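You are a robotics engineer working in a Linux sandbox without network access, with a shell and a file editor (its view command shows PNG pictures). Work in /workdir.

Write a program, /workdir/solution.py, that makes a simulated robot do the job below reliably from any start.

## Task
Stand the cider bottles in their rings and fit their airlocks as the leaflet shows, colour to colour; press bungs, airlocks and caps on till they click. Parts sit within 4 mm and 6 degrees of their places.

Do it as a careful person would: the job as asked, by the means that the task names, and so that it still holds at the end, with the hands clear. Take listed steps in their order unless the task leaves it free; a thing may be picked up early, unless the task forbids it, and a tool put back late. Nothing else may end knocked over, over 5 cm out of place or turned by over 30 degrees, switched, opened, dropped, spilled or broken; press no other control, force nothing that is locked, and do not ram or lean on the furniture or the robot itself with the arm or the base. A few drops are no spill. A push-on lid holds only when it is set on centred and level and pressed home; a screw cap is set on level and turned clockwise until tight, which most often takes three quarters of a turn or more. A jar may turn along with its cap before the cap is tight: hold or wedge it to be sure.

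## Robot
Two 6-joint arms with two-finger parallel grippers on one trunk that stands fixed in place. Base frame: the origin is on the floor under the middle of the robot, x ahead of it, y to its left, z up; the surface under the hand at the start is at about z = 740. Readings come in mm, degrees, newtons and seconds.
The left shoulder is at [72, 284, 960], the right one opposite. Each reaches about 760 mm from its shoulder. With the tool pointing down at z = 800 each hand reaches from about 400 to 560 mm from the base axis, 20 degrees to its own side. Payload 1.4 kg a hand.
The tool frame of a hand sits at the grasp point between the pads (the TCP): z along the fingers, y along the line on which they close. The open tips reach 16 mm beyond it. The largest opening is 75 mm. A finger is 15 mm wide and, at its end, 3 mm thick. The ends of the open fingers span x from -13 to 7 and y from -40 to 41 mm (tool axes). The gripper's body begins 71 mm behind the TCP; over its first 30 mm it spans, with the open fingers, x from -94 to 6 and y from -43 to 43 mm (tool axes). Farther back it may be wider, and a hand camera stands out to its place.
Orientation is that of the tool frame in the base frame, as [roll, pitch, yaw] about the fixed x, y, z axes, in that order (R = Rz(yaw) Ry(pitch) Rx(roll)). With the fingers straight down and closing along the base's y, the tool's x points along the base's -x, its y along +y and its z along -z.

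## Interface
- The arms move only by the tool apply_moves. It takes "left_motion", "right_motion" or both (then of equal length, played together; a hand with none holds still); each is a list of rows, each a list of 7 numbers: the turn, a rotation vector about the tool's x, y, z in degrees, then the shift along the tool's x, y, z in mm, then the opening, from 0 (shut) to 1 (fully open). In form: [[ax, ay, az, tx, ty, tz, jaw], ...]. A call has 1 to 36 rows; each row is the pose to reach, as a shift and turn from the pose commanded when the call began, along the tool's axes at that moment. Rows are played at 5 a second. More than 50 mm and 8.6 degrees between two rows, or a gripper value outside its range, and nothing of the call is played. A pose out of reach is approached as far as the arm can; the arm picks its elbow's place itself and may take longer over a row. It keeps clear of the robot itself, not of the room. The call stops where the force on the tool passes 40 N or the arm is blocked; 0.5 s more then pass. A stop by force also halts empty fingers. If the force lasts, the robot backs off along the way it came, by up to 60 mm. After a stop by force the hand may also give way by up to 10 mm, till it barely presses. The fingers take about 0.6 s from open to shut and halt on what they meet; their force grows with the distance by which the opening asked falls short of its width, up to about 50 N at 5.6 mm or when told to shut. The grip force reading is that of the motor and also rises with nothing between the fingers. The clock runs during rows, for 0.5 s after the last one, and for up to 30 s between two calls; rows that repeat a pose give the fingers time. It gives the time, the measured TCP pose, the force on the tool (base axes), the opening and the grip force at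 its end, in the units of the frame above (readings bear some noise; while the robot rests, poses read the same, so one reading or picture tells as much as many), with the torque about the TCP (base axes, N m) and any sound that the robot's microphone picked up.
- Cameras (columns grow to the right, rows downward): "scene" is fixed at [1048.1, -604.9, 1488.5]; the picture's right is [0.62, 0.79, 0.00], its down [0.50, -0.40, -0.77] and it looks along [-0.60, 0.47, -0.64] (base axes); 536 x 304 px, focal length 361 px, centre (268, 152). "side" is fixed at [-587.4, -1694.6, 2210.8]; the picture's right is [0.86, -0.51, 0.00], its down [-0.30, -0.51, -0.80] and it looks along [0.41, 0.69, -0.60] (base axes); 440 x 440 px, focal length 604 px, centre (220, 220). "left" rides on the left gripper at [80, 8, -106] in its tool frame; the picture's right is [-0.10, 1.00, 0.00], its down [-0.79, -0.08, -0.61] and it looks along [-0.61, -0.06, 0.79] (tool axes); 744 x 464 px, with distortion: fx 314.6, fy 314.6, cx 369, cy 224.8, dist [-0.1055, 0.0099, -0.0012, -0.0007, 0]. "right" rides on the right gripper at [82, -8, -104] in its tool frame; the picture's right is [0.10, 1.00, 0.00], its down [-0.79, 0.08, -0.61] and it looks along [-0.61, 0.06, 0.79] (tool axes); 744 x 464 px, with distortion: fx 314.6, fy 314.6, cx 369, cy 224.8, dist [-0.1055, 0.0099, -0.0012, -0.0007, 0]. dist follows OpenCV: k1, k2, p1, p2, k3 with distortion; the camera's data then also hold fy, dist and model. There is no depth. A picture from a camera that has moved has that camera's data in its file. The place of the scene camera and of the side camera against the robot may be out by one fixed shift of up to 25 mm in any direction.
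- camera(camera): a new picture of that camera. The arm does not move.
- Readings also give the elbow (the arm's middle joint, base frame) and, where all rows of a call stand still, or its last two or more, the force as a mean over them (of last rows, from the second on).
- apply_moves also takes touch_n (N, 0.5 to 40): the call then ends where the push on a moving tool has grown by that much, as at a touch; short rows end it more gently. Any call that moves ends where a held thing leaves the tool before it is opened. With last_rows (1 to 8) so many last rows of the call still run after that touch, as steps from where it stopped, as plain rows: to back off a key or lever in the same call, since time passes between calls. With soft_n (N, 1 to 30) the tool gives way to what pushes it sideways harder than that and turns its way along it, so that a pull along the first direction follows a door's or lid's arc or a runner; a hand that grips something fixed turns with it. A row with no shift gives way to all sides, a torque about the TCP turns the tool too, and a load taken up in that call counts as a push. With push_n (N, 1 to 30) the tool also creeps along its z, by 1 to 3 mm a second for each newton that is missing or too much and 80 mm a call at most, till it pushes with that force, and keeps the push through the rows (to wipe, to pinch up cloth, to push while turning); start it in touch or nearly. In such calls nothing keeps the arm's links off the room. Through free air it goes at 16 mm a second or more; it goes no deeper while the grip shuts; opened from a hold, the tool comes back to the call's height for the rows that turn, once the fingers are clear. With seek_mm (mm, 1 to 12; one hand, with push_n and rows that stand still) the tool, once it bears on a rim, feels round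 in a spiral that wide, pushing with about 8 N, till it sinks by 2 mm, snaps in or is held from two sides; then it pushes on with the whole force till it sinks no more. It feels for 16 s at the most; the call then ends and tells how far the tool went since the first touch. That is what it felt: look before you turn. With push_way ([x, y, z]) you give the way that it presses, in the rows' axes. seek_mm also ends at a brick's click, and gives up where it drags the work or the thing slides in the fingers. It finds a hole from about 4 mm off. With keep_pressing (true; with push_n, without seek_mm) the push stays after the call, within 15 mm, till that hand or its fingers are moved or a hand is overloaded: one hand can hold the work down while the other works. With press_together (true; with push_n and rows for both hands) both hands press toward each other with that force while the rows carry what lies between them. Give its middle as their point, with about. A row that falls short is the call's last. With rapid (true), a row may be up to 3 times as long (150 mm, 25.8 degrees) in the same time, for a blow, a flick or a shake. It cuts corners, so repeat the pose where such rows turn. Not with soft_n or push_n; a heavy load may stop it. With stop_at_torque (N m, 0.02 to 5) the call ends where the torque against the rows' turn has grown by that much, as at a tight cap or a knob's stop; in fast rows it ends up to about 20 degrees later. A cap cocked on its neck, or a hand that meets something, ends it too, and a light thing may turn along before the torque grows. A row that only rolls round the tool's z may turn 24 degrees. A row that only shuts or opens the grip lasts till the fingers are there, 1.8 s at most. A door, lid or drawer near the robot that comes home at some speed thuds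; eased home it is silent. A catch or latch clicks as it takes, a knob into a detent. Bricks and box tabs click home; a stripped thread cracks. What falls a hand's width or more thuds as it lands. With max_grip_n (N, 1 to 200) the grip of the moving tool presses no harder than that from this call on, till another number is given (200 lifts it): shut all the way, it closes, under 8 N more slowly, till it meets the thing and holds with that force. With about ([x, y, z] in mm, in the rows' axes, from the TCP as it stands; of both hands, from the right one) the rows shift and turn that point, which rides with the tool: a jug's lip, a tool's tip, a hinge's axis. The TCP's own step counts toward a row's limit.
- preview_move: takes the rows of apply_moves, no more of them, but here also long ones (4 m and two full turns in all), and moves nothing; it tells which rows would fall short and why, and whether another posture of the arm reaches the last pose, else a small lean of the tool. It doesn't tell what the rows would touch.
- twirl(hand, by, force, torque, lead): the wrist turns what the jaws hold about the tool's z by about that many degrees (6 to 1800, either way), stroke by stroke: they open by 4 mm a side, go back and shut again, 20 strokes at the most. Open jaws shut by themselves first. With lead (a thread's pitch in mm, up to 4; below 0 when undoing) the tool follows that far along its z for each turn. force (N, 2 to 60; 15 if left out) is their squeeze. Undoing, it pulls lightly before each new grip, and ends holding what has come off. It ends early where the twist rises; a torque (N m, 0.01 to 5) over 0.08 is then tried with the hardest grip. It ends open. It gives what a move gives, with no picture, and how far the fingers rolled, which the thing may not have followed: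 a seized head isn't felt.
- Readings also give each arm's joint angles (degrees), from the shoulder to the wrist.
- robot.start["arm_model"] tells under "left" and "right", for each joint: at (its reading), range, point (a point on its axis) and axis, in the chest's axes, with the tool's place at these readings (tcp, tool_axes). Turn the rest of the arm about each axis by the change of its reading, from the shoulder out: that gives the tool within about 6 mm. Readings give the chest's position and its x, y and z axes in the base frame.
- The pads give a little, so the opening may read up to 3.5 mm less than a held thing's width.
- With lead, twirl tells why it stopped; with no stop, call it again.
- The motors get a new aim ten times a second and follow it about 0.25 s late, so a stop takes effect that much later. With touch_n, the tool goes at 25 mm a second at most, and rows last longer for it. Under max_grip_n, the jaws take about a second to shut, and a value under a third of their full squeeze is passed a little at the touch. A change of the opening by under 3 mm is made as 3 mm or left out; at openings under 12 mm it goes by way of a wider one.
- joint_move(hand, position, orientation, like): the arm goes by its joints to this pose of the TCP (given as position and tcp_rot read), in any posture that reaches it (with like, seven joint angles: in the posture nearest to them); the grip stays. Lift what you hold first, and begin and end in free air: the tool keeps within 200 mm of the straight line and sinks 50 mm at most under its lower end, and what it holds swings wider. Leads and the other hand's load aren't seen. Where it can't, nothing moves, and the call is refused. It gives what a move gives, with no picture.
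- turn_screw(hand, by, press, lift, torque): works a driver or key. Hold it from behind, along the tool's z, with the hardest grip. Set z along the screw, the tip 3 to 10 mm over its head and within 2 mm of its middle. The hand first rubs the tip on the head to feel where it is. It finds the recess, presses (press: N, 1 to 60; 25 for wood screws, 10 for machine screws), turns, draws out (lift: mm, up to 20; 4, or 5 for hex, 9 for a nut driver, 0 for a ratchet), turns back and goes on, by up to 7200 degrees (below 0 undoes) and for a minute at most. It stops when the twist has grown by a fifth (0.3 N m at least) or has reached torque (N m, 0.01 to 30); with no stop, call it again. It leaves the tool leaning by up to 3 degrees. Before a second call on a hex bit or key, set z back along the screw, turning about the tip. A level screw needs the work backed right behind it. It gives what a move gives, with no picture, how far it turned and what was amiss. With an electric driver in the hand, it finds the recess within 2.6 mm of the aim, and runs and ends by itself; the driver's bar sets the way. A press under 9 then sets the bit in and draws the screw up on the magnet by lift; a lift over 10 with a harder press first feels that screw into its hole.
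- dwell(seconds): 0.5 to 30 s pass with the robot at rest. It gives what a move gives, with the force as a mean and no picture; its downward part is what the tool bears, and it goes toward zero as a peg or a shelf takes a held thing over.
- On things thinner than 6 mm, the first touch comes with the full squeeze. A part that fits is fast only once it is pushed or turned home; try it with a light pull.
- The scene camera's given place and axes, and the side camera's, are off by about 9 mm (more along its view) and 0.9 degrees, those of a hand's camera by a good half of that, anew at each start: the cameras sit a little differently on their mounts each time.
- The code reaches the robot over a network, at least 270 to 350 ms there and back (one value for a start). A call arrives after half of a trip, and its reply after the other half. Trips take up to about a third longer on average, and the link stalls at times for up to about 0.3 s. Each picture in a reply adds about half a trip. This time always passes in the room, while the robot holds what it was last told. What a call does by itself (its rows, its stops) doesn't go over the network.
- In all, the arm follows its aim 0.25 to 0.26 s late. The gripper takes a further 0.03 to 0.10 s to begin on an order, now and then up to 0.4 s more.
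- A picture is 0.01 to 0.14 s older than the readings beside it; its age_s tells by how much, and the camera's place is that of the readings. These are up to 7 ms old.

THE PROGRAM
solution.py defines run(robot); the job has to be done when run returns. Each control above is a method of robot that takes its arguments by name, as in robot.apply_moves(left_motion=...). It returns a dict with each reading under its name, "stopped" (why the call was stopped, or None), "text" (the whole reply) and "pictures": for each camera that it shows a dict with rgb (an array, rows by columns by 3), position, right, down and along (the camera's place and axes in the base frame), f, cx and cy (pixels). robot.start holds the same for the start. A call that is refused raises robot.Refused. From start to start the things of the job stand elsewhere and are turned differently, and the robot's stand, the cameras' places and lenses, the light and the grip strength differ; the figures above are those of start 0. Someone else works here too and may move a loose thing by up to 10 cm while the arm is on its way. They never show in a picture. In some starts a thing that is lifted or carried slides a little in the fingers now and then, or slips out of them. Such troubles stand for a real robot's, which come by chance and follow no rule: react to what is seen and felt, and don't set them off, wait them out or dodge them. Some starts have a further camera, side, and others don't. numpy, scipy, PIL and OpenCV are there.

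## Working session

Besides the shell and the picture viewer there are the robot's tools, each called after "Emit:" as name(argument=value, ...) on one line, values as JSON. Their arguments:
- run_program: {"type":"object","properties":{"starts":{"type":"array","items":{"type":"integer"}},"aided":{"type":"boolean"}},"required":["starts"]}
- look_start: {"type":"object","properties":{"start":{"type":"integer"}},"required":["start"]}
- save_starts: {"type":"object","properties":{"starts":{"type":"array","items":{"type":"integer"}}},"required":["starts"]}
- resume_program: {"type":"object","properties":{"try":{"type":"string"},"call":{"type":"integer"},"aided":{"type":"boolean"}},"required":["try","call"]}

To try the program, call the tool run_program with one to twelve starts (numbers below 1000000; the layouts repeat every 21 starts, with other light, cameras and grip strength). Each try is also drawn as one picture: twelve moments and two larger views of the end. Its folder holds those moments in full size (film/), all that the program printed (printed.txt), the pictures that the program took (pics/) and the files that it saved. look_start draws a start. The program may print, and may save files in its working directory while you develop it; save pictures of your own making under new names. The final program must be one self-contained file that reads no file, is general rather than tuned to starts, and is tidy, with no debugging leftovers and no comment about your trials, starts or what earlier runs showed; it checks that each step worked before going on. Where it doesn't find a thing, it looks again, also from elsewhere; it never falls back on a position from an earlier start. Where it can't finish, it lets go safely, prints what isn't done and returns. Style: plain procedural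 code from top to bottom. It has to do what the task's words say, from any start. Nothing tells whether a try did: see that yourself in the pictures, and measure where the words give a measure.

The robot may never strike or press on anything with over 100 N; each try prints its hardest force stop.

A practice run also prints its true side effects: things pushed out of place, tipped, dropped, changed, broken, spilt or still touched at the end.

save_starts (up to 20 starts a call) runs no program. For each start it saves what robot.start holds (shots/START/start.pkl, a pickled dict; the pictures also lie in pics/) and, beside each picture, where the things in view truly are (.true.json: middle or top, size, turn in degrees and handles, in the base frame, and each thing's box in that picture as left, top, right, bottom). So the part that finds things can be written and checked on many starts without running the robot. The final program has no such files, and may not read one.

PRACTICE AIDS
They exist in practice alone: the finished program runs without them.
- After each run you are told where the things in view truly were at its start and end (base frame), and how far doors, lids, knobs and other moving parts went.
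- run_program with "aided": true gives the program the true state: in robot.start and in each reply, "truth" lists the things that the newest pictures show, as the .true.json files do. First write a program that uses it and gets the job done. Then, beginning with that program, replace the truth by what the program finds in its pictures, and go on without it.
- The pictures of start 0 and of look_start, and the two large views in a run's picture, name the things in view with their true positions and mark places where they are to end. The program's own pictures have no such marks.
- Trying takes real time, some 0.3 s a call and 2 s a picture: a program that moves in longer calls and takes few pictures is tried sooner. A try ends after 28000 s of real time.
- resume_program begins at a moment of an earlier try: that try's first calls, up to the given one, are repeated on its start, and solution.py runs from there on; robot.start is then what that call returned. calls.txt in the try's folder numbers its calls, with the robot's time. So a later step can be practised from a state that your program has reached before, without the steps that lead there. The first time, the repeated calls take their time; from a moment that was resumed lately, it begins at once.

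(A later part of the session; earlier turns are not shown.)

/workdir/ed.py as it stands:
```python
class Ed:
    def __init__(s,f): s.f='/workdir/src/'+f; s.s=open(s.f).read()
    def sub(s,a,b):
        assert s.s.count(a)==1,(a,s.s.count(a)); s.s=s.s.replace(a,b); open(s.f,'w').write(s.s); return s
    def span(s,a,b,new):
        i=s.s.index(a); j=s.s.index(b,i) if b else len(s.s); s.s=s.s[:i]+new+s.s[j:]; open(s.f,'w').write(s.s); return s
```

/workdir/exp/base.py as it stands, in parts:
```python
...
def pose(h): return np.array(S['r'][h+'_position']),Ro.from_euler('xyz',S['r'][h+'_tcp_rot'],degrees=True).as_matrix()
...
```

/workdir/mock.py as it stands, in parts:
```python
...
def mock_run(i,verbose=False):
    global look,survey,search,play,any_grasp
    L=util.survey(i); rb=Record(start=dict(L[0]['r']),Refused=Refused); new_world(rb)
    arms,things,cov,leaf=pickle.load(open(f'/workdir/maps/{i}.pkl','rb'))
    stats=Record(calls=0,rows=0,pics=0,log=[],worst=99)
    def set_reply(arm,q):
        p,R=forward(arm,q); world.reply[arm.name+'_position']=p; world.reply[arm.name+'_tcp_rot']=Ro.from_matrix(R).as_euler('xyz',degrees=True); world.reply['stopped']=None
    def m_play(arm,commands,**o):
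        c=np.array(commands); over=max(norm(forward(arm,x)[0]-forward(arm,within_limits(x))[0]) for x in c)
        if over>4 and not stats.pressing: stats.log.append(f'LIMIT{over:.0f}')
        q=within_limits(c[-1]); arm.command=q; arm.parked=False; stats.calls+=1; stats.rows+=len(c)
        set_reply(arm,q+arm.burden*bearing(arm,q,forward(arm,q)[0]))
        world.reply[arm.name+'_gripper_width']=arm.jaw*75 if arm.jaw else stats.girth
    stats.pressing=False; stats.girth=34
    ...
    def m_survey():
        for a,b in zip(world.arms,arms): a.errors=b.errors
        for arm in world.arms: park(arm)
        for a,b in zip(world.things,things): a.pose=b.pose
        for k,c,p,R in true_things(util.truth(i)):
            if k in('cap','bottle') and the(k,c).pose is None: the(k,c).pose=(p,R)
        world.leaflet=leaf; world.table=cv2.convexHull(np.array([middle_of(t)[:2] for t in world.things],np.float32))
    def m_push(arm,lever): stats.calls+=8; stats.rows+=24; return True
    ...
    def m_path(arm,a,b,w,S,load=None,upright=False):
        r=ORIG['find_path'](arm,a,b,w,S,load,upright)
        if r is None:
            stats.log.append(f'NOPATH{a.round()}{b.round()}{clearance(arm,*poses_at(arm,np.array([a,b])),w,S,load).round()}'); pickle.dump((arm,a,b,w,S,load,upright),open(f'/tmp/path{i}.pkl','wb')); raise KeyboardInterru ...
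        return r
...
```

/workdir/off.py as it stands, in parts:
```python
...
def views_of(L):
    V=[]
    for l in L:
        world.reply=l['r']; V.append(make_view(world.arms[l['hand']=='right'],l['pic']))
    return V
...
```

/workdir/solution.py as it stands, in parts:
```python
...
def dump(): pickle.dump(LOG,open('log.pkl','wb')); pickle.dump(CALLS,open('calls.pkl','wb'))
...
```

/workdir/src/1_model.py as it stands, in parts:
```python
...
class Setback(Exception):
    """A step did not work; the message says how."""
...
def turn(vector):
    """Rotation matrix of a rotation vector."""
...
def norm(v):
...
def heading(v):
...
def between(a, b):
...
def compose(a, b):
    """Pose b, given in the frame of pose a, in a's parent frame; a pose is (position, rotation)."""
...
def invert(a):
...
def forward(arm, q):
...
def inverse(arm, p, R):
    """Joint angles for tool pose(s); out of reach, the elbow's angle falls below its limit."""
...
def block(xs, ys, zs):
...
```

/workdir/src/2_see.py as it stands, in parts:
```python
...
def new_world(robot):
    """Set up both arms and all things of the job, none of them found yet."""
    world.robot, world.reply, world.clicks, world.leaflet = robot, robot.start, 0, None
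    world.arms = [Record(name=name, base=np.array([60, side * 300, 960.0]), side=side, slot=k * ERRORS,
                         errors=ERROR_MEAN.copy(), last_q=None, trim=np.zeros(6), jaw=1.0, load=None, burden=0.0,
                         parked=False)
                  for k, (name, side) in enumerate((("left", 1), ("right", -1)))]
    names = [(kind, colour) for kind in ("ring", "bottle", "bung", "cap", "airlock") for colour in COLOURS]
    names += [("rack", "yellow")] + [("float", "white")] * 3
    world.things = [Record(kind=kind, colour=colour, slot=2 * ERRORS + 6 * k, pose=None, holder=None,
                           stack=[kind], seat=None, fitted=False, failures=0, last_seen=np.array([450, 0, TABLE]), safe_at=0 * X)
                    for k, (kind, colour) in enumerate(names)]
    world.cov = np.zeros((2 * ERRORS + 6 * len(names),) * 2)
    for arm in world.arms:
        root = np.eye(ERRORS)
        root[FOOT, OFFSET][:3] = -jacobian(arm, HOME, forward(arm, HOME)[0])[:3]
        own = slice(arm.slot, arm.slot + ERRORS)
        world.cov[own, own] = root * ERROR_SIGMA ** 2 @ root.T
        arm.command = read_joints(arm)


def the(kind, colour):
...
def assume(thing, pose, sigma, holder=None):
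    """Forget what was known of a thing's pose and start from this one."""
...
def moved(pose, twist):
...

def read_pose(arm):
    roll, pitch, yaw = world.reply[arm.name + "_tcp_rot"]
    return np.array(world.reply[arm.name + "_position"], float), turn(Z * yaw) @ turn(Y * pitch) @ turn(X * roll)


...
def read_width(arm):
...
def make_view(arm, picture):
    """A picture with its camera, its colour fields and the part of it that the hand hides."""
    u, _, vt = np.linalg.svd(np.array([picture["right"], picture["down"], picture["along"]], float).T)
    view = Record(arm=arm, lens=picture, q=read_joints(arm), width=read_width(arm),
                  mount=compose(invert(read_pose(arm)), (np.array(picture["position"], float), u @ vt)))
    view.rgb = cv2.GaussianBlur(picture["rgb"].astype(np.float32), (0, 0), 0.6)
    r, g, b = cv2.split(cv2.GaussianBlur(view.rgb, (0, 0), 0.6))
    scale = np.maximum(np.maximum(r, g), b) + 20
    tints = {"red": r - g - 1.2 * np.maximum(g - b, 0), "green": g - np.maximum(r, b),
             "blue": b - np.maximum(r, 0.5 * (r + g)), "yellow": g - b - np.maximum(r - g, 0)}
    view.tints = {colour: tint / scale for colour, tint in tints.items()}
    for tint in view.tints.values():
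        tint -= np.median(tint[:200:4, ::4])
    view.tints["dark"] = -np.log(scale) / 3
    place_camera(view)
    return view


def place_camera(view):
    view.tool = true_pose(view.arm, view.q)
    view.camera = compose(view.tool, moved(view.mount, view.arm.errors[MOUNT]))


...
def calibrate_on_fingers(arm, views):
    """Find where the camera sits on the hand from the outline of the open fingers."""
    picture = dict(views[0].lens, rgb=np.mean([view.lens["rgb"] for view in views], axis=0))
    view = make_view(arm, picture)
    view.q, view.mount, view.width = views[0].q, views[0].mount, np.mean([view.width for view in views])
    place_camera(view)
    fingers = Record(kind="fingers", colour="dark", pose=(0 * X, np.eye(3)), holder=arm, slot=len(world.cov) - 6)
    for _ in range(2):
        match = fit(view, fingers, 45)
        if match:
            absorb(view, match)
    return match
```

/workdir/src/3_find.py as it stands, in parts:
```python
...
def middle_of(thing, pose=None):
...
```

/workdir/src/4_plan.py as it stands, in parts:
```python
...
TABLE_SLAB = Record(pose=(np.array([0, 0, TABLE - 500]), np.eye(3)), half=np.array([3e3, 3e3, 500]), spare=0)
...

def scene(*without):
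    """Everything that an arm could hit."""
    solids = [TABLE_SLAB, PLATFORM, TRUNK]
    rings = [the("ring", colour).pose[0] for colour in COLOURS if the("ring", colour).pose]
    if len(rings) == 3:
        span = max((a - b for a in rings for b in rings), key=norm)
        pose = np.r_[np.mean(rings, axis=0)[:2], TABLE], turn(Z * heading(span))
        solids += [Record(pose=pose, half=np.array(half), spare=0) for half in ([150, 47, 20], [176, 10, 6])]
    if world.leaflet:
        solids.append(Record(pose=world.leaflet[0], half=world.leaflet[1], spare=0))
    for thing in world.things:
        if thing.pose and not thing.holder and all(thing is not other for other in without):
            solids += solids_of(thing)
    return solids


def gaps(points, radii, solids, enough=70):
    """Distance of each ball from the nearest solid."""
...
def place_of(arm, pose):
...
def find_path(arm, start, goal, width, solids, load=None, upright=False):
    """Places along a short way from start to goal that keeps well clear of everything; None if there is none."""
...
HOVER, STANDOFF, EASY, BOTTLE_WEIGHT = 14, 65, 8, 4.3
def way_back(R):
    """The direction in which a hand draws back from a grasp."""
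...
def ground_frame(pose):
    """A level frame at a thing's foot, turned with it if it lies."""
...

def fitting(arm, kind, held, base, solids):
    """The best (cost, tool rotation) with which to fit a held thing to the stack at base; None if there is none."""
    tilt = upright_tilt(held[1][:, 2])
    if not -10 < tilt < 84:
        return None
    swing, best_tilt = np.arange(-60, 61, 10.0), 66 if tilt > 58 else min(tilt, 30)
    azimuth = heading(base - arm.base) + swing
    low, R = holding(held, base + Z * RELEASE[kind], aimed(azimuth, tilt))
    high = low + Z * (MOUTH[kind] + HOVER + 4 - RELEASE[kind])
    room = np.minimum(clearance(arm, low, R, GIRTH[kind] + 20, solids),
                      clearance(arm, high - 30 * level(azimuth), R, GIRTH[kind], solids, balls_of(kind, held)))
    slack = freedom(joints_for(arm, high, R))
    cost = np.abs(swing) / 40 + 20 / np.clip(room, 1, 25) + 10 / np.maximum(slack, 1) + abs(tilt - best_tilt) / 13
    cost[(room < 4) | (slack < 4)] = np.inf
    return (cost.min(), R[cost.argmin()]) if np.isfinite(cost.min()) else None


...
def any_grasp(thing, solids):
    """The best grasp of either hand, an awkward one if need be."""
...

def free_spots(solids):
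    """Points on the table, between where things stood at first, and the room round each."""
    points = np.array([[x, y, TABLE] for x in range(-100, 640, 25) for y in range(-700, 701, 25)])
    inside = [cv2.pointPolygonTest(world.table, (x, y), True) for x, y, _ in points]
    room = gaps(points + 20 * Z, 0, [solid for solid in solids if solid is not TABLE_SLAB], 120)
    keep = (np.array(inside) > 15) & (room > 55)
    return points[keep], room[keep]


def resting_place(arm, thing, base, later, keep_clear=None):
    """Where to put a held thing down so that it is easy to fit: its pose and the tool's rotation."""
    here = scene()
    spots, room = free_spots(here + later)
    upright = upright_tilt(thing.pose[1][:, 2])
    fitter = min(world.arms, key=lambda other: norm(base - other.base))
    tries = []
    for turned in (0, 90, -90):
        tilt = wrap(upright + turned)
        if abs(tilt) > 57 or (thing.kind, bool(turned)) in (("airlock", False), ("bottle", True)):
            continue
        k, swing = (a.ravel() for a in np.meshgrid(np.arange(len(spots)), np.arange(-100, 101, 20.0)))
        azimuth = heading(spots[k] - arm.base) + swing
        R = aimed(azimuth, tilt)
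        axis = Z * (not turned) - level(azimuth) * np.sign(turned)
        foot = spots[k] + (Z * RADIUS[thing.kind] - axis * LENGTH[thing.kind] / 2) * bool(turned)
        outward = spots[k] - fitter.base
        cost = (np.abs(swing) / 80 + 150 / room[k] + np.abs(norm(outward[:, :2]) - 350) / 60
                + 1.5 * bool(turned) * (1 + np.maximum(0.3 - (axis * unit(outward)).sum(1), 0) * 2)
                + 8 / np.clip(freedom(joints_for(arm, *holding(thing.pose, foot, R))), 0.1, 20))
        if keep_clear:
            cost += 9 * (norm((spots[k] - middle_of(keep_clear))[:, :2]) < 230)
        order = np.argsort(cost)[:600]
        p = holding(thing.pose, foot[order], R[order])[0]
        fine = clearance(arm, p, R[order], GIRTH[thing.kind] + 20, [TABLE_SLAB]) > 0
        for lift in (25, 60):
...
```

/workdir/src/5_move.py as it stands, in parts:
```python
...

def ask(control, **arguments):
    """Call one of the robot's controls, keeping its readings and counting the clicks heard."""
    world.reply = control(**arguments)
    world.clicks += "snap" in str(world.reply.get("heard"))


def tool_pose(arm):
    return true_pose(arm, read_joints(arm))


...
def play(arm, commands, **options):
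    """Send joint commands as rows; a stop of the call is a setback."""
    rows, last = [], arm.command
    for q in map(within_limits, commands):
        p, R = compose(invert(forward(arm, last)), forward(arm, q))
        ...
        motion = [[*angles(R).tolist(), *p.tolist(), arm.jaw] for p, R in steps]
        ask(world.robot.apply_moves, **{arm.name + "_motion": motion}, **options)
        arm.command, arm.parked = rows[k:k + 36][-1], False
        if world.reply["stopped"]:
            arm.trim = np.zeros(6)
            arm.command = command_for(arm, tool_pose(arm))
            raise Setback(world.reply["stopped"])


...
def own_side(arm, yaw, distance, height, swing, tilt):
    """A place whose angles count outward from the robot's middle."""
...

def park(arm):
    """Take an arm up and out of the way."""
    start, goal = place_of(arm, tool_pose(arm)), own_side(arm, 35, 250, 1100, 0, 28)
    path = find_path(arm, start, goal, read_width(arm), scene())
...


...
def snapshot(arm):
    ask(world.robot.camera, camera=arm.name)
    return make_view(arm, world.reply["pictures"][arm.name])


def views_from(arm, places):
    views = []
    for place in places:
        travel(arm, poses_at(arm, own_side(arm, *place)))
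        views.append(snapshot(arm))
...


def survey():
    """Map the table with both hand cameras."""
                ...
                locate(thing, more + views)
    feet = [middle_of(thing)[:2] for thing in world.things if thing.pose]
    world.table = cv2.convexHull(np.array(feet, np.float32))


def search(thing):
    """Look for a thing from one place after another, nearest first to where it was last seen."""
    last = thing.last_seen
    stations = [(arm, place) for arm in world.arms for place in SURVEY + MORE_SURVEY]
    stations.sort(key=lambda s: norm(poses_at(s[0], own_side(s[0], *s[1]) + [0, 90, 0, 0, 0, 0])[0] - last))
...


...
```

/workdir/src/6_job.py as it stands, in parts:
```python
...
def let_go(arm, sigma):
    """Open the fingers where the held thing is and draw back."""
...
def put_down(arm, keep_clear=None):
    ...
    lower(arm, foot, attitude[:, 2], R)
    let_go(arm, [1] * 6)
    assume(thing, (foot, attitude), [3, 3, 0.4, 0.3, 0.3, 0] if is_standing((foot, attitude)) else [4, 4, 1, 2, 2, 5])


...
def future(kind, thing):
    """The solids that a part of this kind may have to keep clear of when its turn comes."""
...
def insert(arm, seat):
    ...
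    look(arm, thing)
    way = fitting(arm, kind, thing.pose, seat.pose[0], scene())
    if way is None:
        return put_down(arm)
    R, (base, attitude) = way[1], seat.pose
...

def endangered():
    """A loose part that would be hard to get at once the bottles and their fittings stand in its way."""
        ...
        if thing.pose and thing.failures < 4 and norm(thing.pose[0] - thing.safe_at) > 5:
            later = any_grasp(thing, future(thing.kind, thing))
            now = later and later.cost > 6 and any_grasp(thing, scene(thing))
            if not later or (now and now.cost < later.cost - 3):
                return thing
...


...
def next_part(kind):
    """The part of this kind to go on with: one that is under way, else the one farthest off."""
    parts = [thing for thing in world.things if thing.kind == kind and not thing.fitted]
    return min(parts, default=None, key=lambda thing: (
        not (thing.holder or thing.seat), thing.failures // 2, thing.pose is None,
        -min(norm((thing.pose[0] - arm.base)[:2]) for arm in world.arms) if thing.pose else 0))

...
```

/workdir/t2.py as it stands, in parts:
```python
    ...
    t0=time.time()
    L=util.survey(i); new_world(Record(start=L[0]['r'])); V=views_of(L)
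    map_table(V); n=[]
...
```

View /workdir/view/top.png

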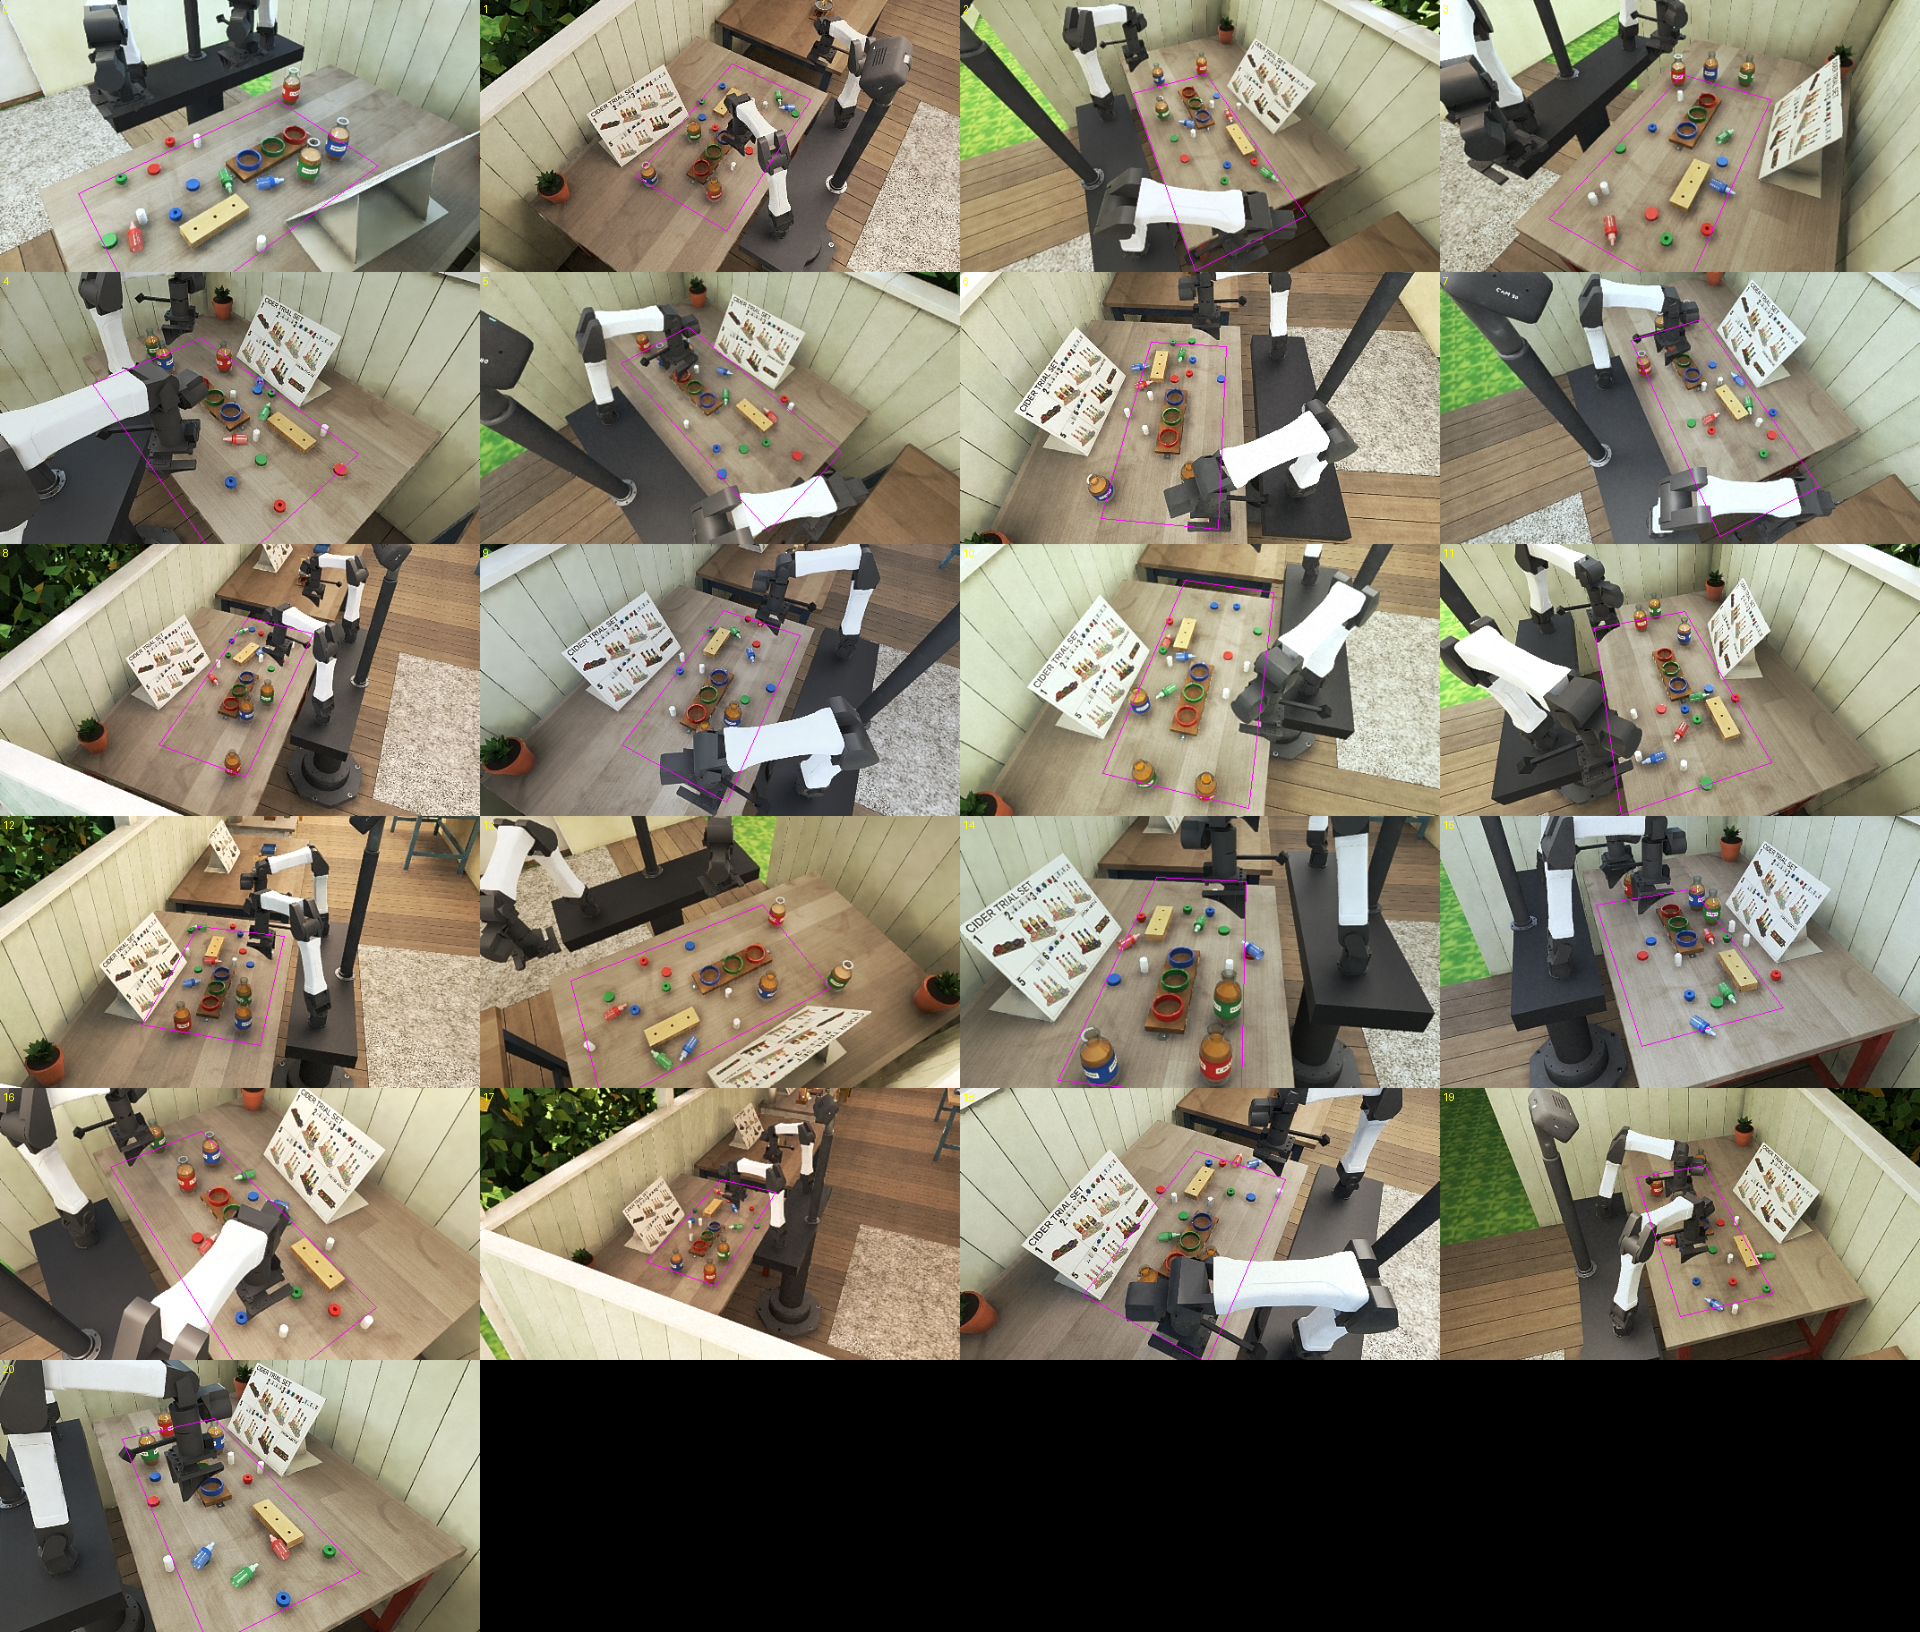

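```bash
cd /workdir && python - <<'EOF'
from ed import Ed
e=Ed('4_plan.py')
e.span('''    rings = [the("ring", colour).pose[0] for colour in COLOURS if''','''    if world.leaflet:''','''    if all(the("ring", colour).pose for colour in COLOURS):
        solids += [Record(pose=tray_pose(), half=np.array(half), spare=0) for half in ([150, 47, 20], [176, 10, 6])]
''')
e.sub('''def scene(*without):''','''def tray_pose():
    rings = [the("ring", colour).pose[0] for colour in COLOURS]
    span = max((a - b for a in rings for b in rings), key=norm)
    return np.r_[np.mean(rings, axis=0)[:2], TABLE], turn(Z * heading(span))


def scene(*without):''')
e.span("def free_spots","def resting_place",'''def table_grid():
    """Points on the part of the table over which the things are spread."""
    centre, R = tray_pose()
    spread = (np.array([middle_of(thing) for thing in world.things if thing.pose]) - centre) @ R
    xs, ys = (np.linspace(low, high, int((high - low) / 24) + 2) for low, high in zip(spread.min(0)[:2], spread.max(0)))
    return centre + block(xs, ys, (0,)) @ R.T


''')
e.sub('''    spots, room = free_spots(here + later)
''','''    room = gaps(world.table + 20 * Z, 0, [solid for solid in here + later if solid is not TABLE_SLAB], 120)
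    spots, room = world.table[room > 50], room[room > 50]
    shared = np.max([norm((spots - other.base)[:, :2]) for other in world.arms], axis=0) < 500
''').sub("+ 150 / room[k] +","+ 150 / room[k] + shared[k] +")
e.sub("def fitting(arm, kind, held, base, solids):","def fitting(arm, kind, held, base, solids, spare=6):").sub("cost[(room < 4) | (slack < 4)] = np.inf","cost[(room < spare) | (slack < spare)] = np.inf")
e=Ed('5_move.py')
e.span("    feet = [middle_of","\n\n\ndef search","    world.table = table_grid()")
e.sub("def park(arm):",'''def parking(arm):
    return own_side(arm, 35, 250, 1100, 0, 28)


def park(arm):''').sub("place_of(arm, tool_pose(arm)), own_side(arm, 35, 250, 1100, 0, 28)","place_of(arm, tool_pose(arm)), parking(arm)")
e=Ed('6_job.py')
e.sub("fitting(arm, kind, thing.pose, seat.pose[0], scene())\n    if way is None:\n","fitting(arm, kind, thing.pose, seat.pose[0], scene(), 2)\n    if way is None:\n        thing.failures += 1\n")
e.sub('''            later = any_grasp(thing, future(thing.kind, thing))
''','''            solids = future(thing.kind, thing)
            later = any_grasp(thing, solids)
''').sub("if not later or (now and now.cost < later.cost - 3):","if not later or (now and now.cost < later.cost - 3) or not is_open(thing, later, solids):")
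e.sub("def endangered():",'''def is_open(thing, grasp, solids):
    """Whether there is a way from afar to where a grasp begins."""
    p, R = compose(ground_frame(thing.pose), grasp.tool)
    goal = place_of(grasp.arm, (p + STANDOFF * way_back(R), R))
    return find_path(grasp.arm, parking(grasp.arm), goal, grasp.width, solids) is not None


def endangered():''')
e.sub('''"""The part of this kind to go on with: one that is under way, else the one farthest off."""''','''"""The part of this kind to go on with: one that is under way or laid ready, else the one farthest off."""''')
e.sub("thing.failures // 2, thing.pose is None,","thing.failures // 2, thing.pose is None, not thing.laid_ready,")
e.sub("    let_go(arm, [1] * 6)\n    assume(thing, (foot","    let_go(arm, [1] * 6)\n    thing.laid_ready = thing.kind != \"bottle\"\n    assume(thing, (foot")
Ed('2_see.py').sub("safe_at=0 * X)","safe_at=0 * X, laid_ready=False)")
s=open('mock.py').read()
s=s.replace("world.table=cv2.convexHull(np.array([middle_of(t)[:2] for t in world.things],np.float32))","world.table=table_grid()").replace("if r is None:","if r is None and not np.allclose(a,parking(arm)):")
open('mock.py','w').write(s)
EOF
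timeout 570 bash both.sh mock.py | sed 's/\(\[[a-z]* [a-z]*: [a-z ]*\] \)\1*/\1/g' | cut -c1-420
```

```text
(no output)
```

```bash
cd /workdir && sleep 20; cat o1 o2 | sed 's/\(\[[a-z]* [a-z]*: [a-z ]*\] \)\1*/\1/g' | cut -c1-420
```

```text
L0 bot-g:r42 bot-b:l44 bot-r:l16 bun-b:r16 bun-g:r20 bun-r:r32 air-b:r24> air-b:r-24 air-g:r12> air-g:r-24 air-r:r16> air-r:l-24 flo-w:r46> flo-w:l16> flo-w:l16> flo-w:l16> | 295c 2043r 80p 86s
L1 bun-r:r28> [green bung: no hand can get at it] bot-g:l36 bot-b:l32 bot-r:l16 bun-r:l16 bun-b:r40 [green bung: no hand can get at it] [Not fitted: green bung, red cap, green cap, blue cap, red airlock, green airlock, blue airlock, white float, white float, white float] | 115c 763r 34p 13s
L2 cap-b:l24> flo-w:l16> flo-w:l42> bot-r:l42 bot-b:l16 bot-g:l16 bun-r:l52 bun-b:l24 bun-g:l28 air-r:l24b10s15h42> air-r:l-24 air-g:r16b10s0h72> air-g:l-12 air-b:l44> air-b:l-12 flo-w:l16> flo-w:l16> flo-w:l16> | 319c 2018r 88p 82s
L3 bot-g:l28 bot-b:l24 bot-r:l16 bun-r:r42> bun-r:l16 bun-g:r38 bun-b:l28 air-b:r44> air-b:l-24 air-g:r52b10s-15h56> air-g:l-24 air-r:r16> air-r:l-24 flo-w:l20> flo-w:l16> flo-w:l16> flo-w:l16> | 309c 2091r 84p 68s
L4 bot-r:l16 bot-g:l16 bot-b:l16 LIMIT4 bun-r:l20 bun-g:l16 bun-b:l16 air-b:l20> air-b:l-24 air-g:l16> air-g:l-24 air-r:l-12 flo-w:l42> flo-w:l16> flo-w:l16> flo-w:l16> | 277c 1784r 76p 67s
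L5 air-g:l16> bot-g:l16 bot-r:l16 bot-b:l16 flo-w:r48> bun-r:r56> bun-r:l16 bun-g:l40 bun-b:l16 air-g:l-16 air-r:r28b-10s0h19(c8)> air-r:l-24 air-b:l32b0s15h72> air-b:l-24 flo-w:l12> flo-w:l16> flo-w:l16> flo-w:l16> | 316c 2087r 88p 84s
L6 flo-w:r46> bot-b:l42 bot-g:l24 bot-r:l16 bun-g:r24 bun-r:r36 bun-b:r16 air-b:r32> air-b:r-24 air-r:r28> air-r:l-24 air-g:r-24 flo-w:l16> flo-w:l16> flo-w:l16> | 279c 1812r 76p 77s
L7 LIMIT9 air-b:l32b10s0h42> bot-b:l36 bot-g:l16 bot-r:l16 bun-b:r40> bun-b:l16 bun-g:l56 bun-r:l16 air-b:l-20 LIMIT5 LIMIT4 air-g:r36b0s-15h72> air-g:l-20 air-r:r16> air-r:l-24 flo-w:r20> flo-w:l16> flo-w:l16> flo-w:l16> | 308c 2077r 84p 73s
L11 bot-b:l40> bot-g:l38 bot-r:l28 bot-b:r20 bun-r:r50 bun-g:r28 bun-b:r24 air-g:r20> air-g:r-24 air-r:r-16 air-b:r-16 flo-w:r16> flo-w:l16> flo-w:l16> flo-w:l16> | 283c 1844r 76p 78s
L12 air-b:l32b0s-15h42> bot-r:l16 bot-g:l16 bot-b:l24 bun-g:r56(c8) bun-r:r16> bun-r:l16 bun-b:r28 air-b:l-16 air-g:r52> air-g:l-24 LIMIT6 air-r:r38b10s-15h19(c10)> air-r:l-20 flo-w:r48> flo-w:l16> flo-w:l16> flo-w:l16> | 314c 2128r 84p 71s
L13 bot-g:l54 bot-b:l36 bot-r:l16 bun-b:r24 bun-g:l32 bun-r:l28 air-b:r42b10s15h42> air-b:r-24 air-g:r36> air-g:l-8 air-r:r16> air-r:l-8 flo-w:r52> flo-w:l16> flo-w:l16> flo-w:l16> | 296c 2006r 80p 67s
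L14 cap-b:l32> bot-b:l36 bot-r:l16 bot-g:l16 bun-r:l50 bun-g:l28 bun-b:l16 air-r:l40b-10s-30h56(c7)> air-r:l-20 air-g:r16> air-g:l-20 air-b:l16> air-b:l-24 flo-w:l16> flo-w:l16> flo-w:l16> | 290c 1842r 80p 56s
L15 bot-g:r38 bot-b:r50 bot-r:l28 bun-r:r40 bun-g:r28 bun-b:r16 air-r:r20> air-r:l-24 air-g:r16> air-g:r-20 air-b:r16> air-b:r-24 flo-w:r54> flo-w:l16> flo-w:l16> flo-w:l16> | 290c 1904r 80p 86s
L16 cap-g:l36> cap-b:l24> air-g:l32> air-b:l46> bot-b:l28 bot-g:l32 bot-r:l16 bun-r:r16> bun-r:l16 bun-g:l36 bun-b:l20 LIMIT6 air-g:l-16 air-b:l-24 air-r:l16> air-r:l-24 flo-w:r50> flo-w:l16> flo-w:l16> flo-w:l16> | 329c 2117r 92p 79s
L17 cap-b:l42> flo-w:l32> flo-w:l16> bot-b:l28 bot-r:l16 bot-g:l16 bun-g:l50 bun-b:l50 bun-r:l16 air-r:r28> air-r:l-8 air-b:l16> air-b:l-16 air-g:l-24(c7) flo-w:l16> flo-w:l16> flo-w:l16> | 299c 1856r 84p 74s
```

```bash
cd /workdir && pkill -f mock.py; df -h . | tail -1; python - <<'EOF'
from ed import Ed
Ed('4_plan.py').sub("cost[(room < spare) | (slack < spare)] = np.inf","cost[(room < spare / 2) | (slack < spare)] = np.inf")
EOF
cat > dev.py <<'EOF'


# ======== development wrapper
import pickle as _pk, time as _time, traceback as _tb
_LOG, _TRACE = [], []
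def _truth(thing):
    T = [t for t in (world.reply.get("truth") or []) if t["name"].split()[-1] == thing.kind and (thing.colour in ("white", "yellow") or t["name"].startswith(thing.colour))]
    if not T: return ""
    pose = compose(tool_pose(thing.holder), thing.pose) if thing.holder else thing.pose
    if pose is None: return " true%s" % [t["centre"] for t in T]
    c = middle_of(thing, pose); t = min(T, key=lambda t: norm(np.array(t["centre"]) - c))
    return " est%s t%.0f err%s t%s" % (c.round(1), between(pose[1][:, 2], Z), (c - t["centre"]).round(1), t["tilt"])
def _say(*a): _TRACE.append("%3d %6.1f " % (len(_LOG), world.reply["t"]) + " ".join(map(str, a)))
def _name(t): return t.kind[:3] + "-" + t.colour[0] if hasattr(t, "kind") else t.name if hasattr(t, "name") else ""
_ask = ask
def ask(control, **kw):
    _ask(control, **kw)
    r = dict(world.reply)
    r["pictures"] = {k: dict(p, rgb=cv2.imencode(".png", np.ascontiguousarray(p["rgb"]), [cv2.IMWRITE_PNG_COMPRESSION, 1])[1]) for k, p in (r.get("pictures") or {}).items()}
    _LOG.append((kw, r))
    if r.get("heard") or r.get("stopped"): _say("   HEARD/STOP", r.get("heard"), r.get("stopped"))
def _wrap(name, after=None):
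    f = globals()[name]
    def g(*a, **k):
        if not after: _say(name, *[_name(x) for x in a], a[1].info.round() if name == "pick" else "")
        r = f(*a, **k)
        if after: _say("  ", name, after(r, *a))
        return r
    globals()[name] = g
for _n in ("pick", "put_down", "insert", "press", "search", "recover", "survey"): _wrap(_n)
_fits = {}
_fit = fit
def fit(view, thing, reach=None):
    m = _fit(view, thing, reach); _fits[thing.slot] = m; return m
def _m(t): m = _fits.get(t.slot); return "[%.2f n%d s%.1f]" % (m.score, m.count, m.surprise) if m else "[none]"
_wrap("look", lambda r, arm, *w: " | ".join(_name(t) + ("" if any(t is x for x in r) else " UNSEEN") + _m(t) + _truth(t) for t in w))
_wrap("settle", lambda r, arm, pose, *a: "miss%s trim%s" % ((tool_pose(arm)[0] - pose[0]).round(1), arm.trim.round(1)))
_wrap("lower", lambda r, *a: "%.1f" % r)
_wrap("set_jaws", lambda r, arm, *a: "w%.1f f%.1f" % (read_width(arm), world.reply[arm.name + "_finger_force"]))
_wrap("push_until_click", lambda r, *a: r)
_wrap("locate", lambda r, t, *a: "%s %s %s" % (_name(t), r, _truth(t)))
_print = print
def print(*a): _say("PRINT", *a); _print(*[str(x)[:110] for x in a])
_run = run
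def run(robot):
    t0 = _time.process_time(); np.set_printoptions(suppress=True, linewidth=200)
    start = {k: v for k, v in robot.start.items() if k != "pictures"}
    try: _run(robot)
    except Exception: _print(_tb.format_exc()[-900:])
    _print("calls %d pics %d t %.0f cpu %.0f" % (len(_LOG), sum("camera" in k for k, _ in _LOG), world.reply["t"], _time.process_time() - t0))
    open("trace.txt", "w").write("\n".join(_TRACE) + "\n"); _pk.dump((start, _LOG), open("log.pkl", "wb"))
EOF
cat > mk.sh <<'EOF'
#!/bin/bash
cd /workdir; cat src/[0-9]_*.py > solution.py; [ "$1" = final ] || cat dev.py "$@" >> solution.py; python -c "import ast;ast.parse(open('solution.py').read())"
EOF
bash mk.sh; (OMP_NUM_THREADS=1 python mock.py 0 2 8 > o1 2>&1 &)
```

```text
/dev/vda        252G  3.1G   79G   4% /
```

Emit:
run_program(starts=[21], aided=true)

```text
start 21: the program crashed; ended at 1 s after 1 calls; force stops 0; side effects: none; picture: runs/020_start21/film.png
truly, at the start (base frame, mm): red trial bottle middle [316.0, 210.0, 812.0], turned -42.0 degrees; airlock float middle [316.0, -224.0, 762.0], turned 169.0 degrees; green trial bottle middle [641.0, -34.0, 812.0], turned 47.0 degrees; airlock float middle [488.0, -501.0, 762.0], turned 174.0 degrees; blue trial bottle middle [628.0, 107.0, 812.0], turned 46.0 degrees; airlock float middle [739.0, -301.0, 762.0], turned -62.0 degrees; red bung middle [262.0, -297.0, 753.0], turned -41.0 degrees; red airlock middle [524.0, -539.0, 757.0], turned 75.0 degrees; red airlock cap middle [336.0, -394.0, 747.0], turned -163.0 degrees; green bung middle [321.0, -492.0, 753.0], turned -78.0 degrees; green airlock middle [522.0, -249.0, 757.0], turned -110.0 degrees; green airlock cap middle [495.0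, -595.0, 747.0], turned 54.0 degrees; blue bung middle [532.0, -426.0, 753.0], turned -126.0 degrees; blue airlock middle [599.0, -146.0, 757.0], turned -10.0 degrees; blue airlock cap middle [463.0, -331.0, 747.0], turned 29.0 degrees; airlock rack middle [610.0, -350.0, 755.0], turned -90.0 degrees
truly, at the end (base frame, mm): red trial bottle middle [316.0, 210.0, 812.0], turned -42.0 degrees; airlock float middle [316.0, -224.0, 762.0], turned 169.0 degrees; green trial bottle middle [641.0, -34.0, 812.0], turned 47.0 degrees; airlock float middle [488.0, -501.0, 762.0], turned 174.0 degrees; blue trial bottle middle [628.0, 107.0, 812.0], turned 46.0 degrees; airlock float middle [739.0, -301.0, 762.0], turned -62.0 degrees; red bung middle [262.0, -297.0, 753.0], turned -41.0 degrees; red airlock middle [524.0, -539.0, 757.0], turned 75.0 degrees; red airlock cap middle [336.0, -394.0, 747.0], turned -163.0 degrees; green bung middle [321.0, -492.0, 753.0], turned -78.0 degrees; green airlock middle [522.0, -249.0, 757.0], turned -110.0 degrees; green airlock cap middle [495.0, -595.0, 747.0], turned 54.0 degrees; blue bung middle [532.0, -426.0, 753.0], turned -126.0 degrees; blue airlock middle [599.0, -146.0, 757.0], turned -10.0 degrees; blue airlock cap middle [463.0, -331.0, 747.0], turned 29.0 degrees; airlock rack middle [610.0, -350.0, 755.0], turned -90.0 degrees
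, line 1747, in run
    try: _run(robot)
         ~~~~^^^^^^^
  File "solution.py", line 1690, in run
    survey()
    ~~~~~~^^
  File "solution.py", line 1725, in g
    r = f(*a, **k)
  File "solution.py", line 1324, in survey
    views.append(snapshot(arm))
                 ~~~~~~~~^^^^^
  File "solution.py", line 1309, in snapshot
    return make_view(arm, world.reply["pictures"][arm.name])
  File "solution.py", line 335, in make_view
    view = Record(arm=arm, lens=picture, q=read_joints(arm), width=read_width(arm),
                                           ~~~~~~~~~~~^^^^^
  File "solution.py", line 325, in read_joints
    return inverse(arm, *read_pose(arm))
                         ~~~~~~~~~^^^^^
  File "solution.py", line 320, in read_pose
    roll, pitch, yaw = world.reply[arm.name + "_tcp_rot"]
                       ~~~~~~~~~~~^^^^^^^^^^^^^^^^^^^^^^^
KeyError: 'left_tcp_rot'

Traceback (most recent call last):
  File "solution.py", line 1749, in run
    _print("calls %d pics %d t %.0f cpu %.0f" % (len(_LOG), sum("camera" in k for k, _ in _LOG), world.reply["t"], _time.process_time() - t0))
                                                                                                 ~~~~~~~~~~~^^^^^
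KeyError: 't'
```

```bash
cd /workdir && python - <<'EOF'
from ed import Ed
import re
e=Ed('2_see.py')
e.span("def read_pose(arm):","    view.rgb = cv2.GaussianBlur",'''def take_readings(reply):
    for arm in world.arms:
        roll, pitch, yaw = reply[arm.name + "_tcp_rot"]
        arm.reading = np.array(reply[arm.name + "_position"], float), turn(Z * yaw) @ turn(Y * pitch) @ turn(X * roll)
        arm.width = reply[arm.name + "_gripper_width"]


def read_joints(arm):
    return inverse(arm, *arm.reading)


def given_pose(picture):
    u, _, vt = np.linalg.svd(np.array([picture["right"], picture["down"], picture["along"]], float).T)
    return np.array(picture["position"], float), u @ vt


def make_view(arm, picture):
    """A picture with its camera and its colour fields; the camera's given place renews the arm's reading."""
    arm.reading = compose(given_pose(picture), invert(arm.mount))
    view = Record(arm=arm, lens=picture, q=read_joints(arm), width=arm.width)
''')
e.sub("moved(view.mount,","moved(view.arm.mount,")
e.sub("world.robot, world.reply, world.clicks, world.leaflet = robot, robot.start, 0, None","world.robot, world.clicks, world.leaflet = robot, 0, None")
e.sub('''    for arm in world.arms:
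        root = np.eye(ERRORS)''','''    take_readings(robot.start)
    for arm in world.arms:
        root = np.eye(ERRORS)''')
e.sub("        arm.command = read_joints(arm)\n","        arm.command = read_joints(arm)\n        arm.mount = compose(invert(arm.reading), given_pose(robot.start[\"pictures\"][arm.name]))\n")
e.span("    picture = dict(views[0].lens","    fingers = Record",'''    picture = dict(views[-1].lens, rgb=np.mean([view.lens["rgb"] for view in views], axis=0))
    view = make_view(Record(**vars(arm)), picture)
    view.width = np.mean([view.width for view in views])
''')
e=Ed('5_move.py')
e.span("def ask(","def tool_pose",'''def ask(control, **arguments):
    """Call one of the robot's controls and count the clicks heard."""
    reply = control(**arguments)
    world.clicks += "snap" in str(reply.get("heard"))
    return reply


''')
e.sub('''        ask(world.robot.apply_moves, **{arm.name + "_motion": motion}, **options)
''','''        reply = ask(world.robot.apply_moves, **{arm.name + "_motion": motion}, **options)
        take_readings(reply)
''').sub('if world.reply["stopped"]:','if reply["stopped"]:').sub('raise Setback(world.reply["stopped"])','raise Setback(reply["stopped"])')
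e.span("    ask(world.robot.camera","\n\n\ndef views_from",'''    return make_view(arm, ask(world.robot.camera, camera=arm.name)["pictures"][arm.name])''')
for f in ('2_see.py','5_move.py','6_job.py'):
    s=open('src/'+f).read(); s=s.replace('read_pose(arm)','arm.reading').replace('read_width(arm)','arm.width'); open('src/'+f,'w').write(s)
s=open('dev.py').read()
s=s.replace('''    _ask(control, **kw)
    r = dict(world.reply)
''','''    reply = _ask(control, **kw)
    r = dict(reply); world.reply = {**world.reply, **r}
''').replace('''r.get("heard"), r.get("stopped"))
''','''r.get("heard"), r.get("stopped"))
    return reply
''').replace("read_width(arm)","arm.width").replace('''    start = {k: v for k, v in robot.start.items() if k != "pictures"}
''','''    start = dict(robot.start, pictures={k: dict(p, rgb=None) for k, p in robot.start["pictures"].items()}); world.reply = robot.start
''')
open('dev.py','w').write(s)
s=open('off.py').read()
s=s.replace("world.reply=l['r']; V.append","take_readings(l['r']); V.append")
s+='''
def survey_world(i):
    L=util.survey(i); new_world(Record(start=dict(L[0]['r'],pictures={h:next(l['pic'] for l in L if l['hand']==h) for h in('left','right')}),Refused=ValueError)); return L
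'''
open('off.py','w').write(s)
s=open('mock.py').read()
s=s.replace("L=util.survey(i); rb=Record(start=dict(L[0]['r']),Refused=Refused); new_world(rb)","survey_world(i); rb=world.robot")
s=re.sub(r"p,R=forward\(arm,q\); world.reply.*","arm.reading=forward(arm,q)",s).replace("world.reply[arm.name+'_gripper_width']","arm.width")
open('mock.py','w').write(s)
s=open('t2.py').read()
s=s.replace("L=util.survey(i); new_world(Record(start=L[0]['r'])); V=views_of(L)","V=views_of(survey_world(i))"); open('t2.py','w').write(s)
EOF
grep -n "world.reply\|read_pose\|read_width" src/*.py; bash mk.sh; python t2.py 0 7; cat o1 | cut -c1-300
```

```text
 0  | raw 4.4 med 0.8 (array([755.,   9.]), -10, np.float64(214.0)) 11.7s
 7  bottle-g e3 s9.0 bottle-b e4 s9.0 | raw 1.7 med 1.2 (array([724., 301.]), -1, np.float64(218.0)) 16.6s
L0 bot-g:r42 bot-b:l44 bot-r:l16 bun-b:r16 bun-g:r20 bun-r:r32 air-b:r24> air-b:r-24 air-g:r12> air-g:r-24 air-r:r16> air-r:l-24 flo-w:r46 flo-w:r32 flo-w:r28 cap-g:r28 cap-b:r28 cap-r:r38 OK | 375c 2549r 99p 24s
L2 cap-b:l24> flo-w:l16> flo-w:l42> bot-r:l42 bot-b:l16 bot-g:l16 bun-r:l52 bun-b:l24 bun-g:l28 air-r:l24b10s15h42> air-r:l-20 air-g:r16b10s0h72> air-g:l-8(c7) air-b:l44> air-b:l-12 flo-w:l24 flo-w:l24 flo-w:l24 cap-b:l24 cap-r:l24 cap-g:l20 OK | 410c 2547r 111p 47s
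L8 air-r:l36> flo-w:l54> bot-r:l16 NOPATH[ 49. 436. 911.  -0.  16.   0.][ -2. 415. 929.  32.  15.  -0.][35. 14.] | 35c 277r 11p 13s
```

Emit:
run_program(starts=[21], aided=true)

```text
start 21: the program ran to its end; ended at 3429 s after 1399 calls; force stops 0; side effects: none; picture: runs/021_start21/film.png
truly, at the start (base frame, mm): red trial bottle middle [316.0, 210.0, 812.0], turned -42.0 degrees; airlock float middle [316.0, -224.0, 762.0], turned 169.0 degrees; green trial bottle middle [641.0, -34.0, 812.0], turned 47.0 degrees; airlock float middle [488.0, -501.0, 762.0], turned 174.0 degrees; blue trial bottle middle [628.0, 107.0, 812.0], turned 46.0 degrees; airlock float middle [739.0, -301.0, 762.0], turned -62.0 degrees; red bung middle [262.0, -297.0, 753.0], turned -41.0 degrees; red airlock middle [524.0, -539.0, 757.0], turned 75.0 degrees; red airlock cap middle [336.0, -394.0, 747.0], turned -163.0 degrees; green bung middle [321.0, -492.0, 753.0], turned -78.0 degrees; green airlock middle [522.0, -249.0, 757.0], turned -110.0 degrees; green airlock cap middle [495.0, -595.0, 747.0], turned 54.0 degrees; blue bung middle [532.0, -426.0, 753.0], turned -126.0 degrees; blue airlock middle [599.0, -146.0, 757.0], turned -10.0 degrees; blue airlock cap middle [463.0, -331.0, 747.0], turned 29.0 degrees; airlock rack middle [610.0, -350.0, 755.0], turned -90.0 degrees
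truly, at the end (base frame, mm): red trial bottle middle [499.0, 51.0, 832.0], turned -53.0 degrees; airlock float middle [316.0, -224.0, 762.0], turned 169.0 degrees; green trial bottle middle [500.0, -50.0, 832.0], turned 51.0 degrees; airlock float middle [488.0, -501.0, 762.0], turned 174.0 degrees; blue trial bottle middle [501.0, -151.0, 832.0], turned 18.0 degrees; airlock float middle [739.0, -301.0, 762.0], turned -62.0 degrees; red bung middle [499.0, 51.0, 915.0], turned -71.0 degrees; red airlock middle [524.0, -539.0, 757.0], turned 75.0 degrees; red airlock cap middle [336.0, -394.0, 747.0], turned -163.0 degrees; green bung middle [490.0, -57.0, 918.0], turned -22.0 degrees; green airlock middle [522.0, -249.0, 757.0], turned -110.0 degrees; green airlock cap middle [495.0, -595.0, 747.0], turned 54.0 degrees; blue bung middle [502.0, -150.0, 913.0], turned -115.0 degrees; blue airlock middle [599.0, -146.0, 757.0], turned -10.0 degrees; blue airlock cap middle [463.0, -331.0, 747.0], turned 29.0 degrees
green bottle: it is not where it was
green bottle: it is not where it was
green bottle: it is not where it was
green bottle: it is not where it was
green bottle: it is not where it was
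green bottle: it is not where it was
blue bung: it has moved
blue bung: it does not sit on its bottle
green bung: it has moved
red bung: it does not sit on its bottle
red bung: not found
green bung: it does not sit on its bottle
green bung: not found
red bung: not found
red bung: not found
blue bung: not found
blue bung: not found
green bung: not found
green bung: not found
red bung: not found
red bung: not found
blue bung: not found
blue bung: not found
green bung: not found
green bung: not found
red bung: not found
red bung: not found
blue bung: not found
blue bung: not found
green bung: not found
Not fitted: red bung, green bung, blue bung, red cap, green cap, blue cap, red airlock, green airlock, blue ai
calls 1399 pics 535 t 3429 cpu 196
```

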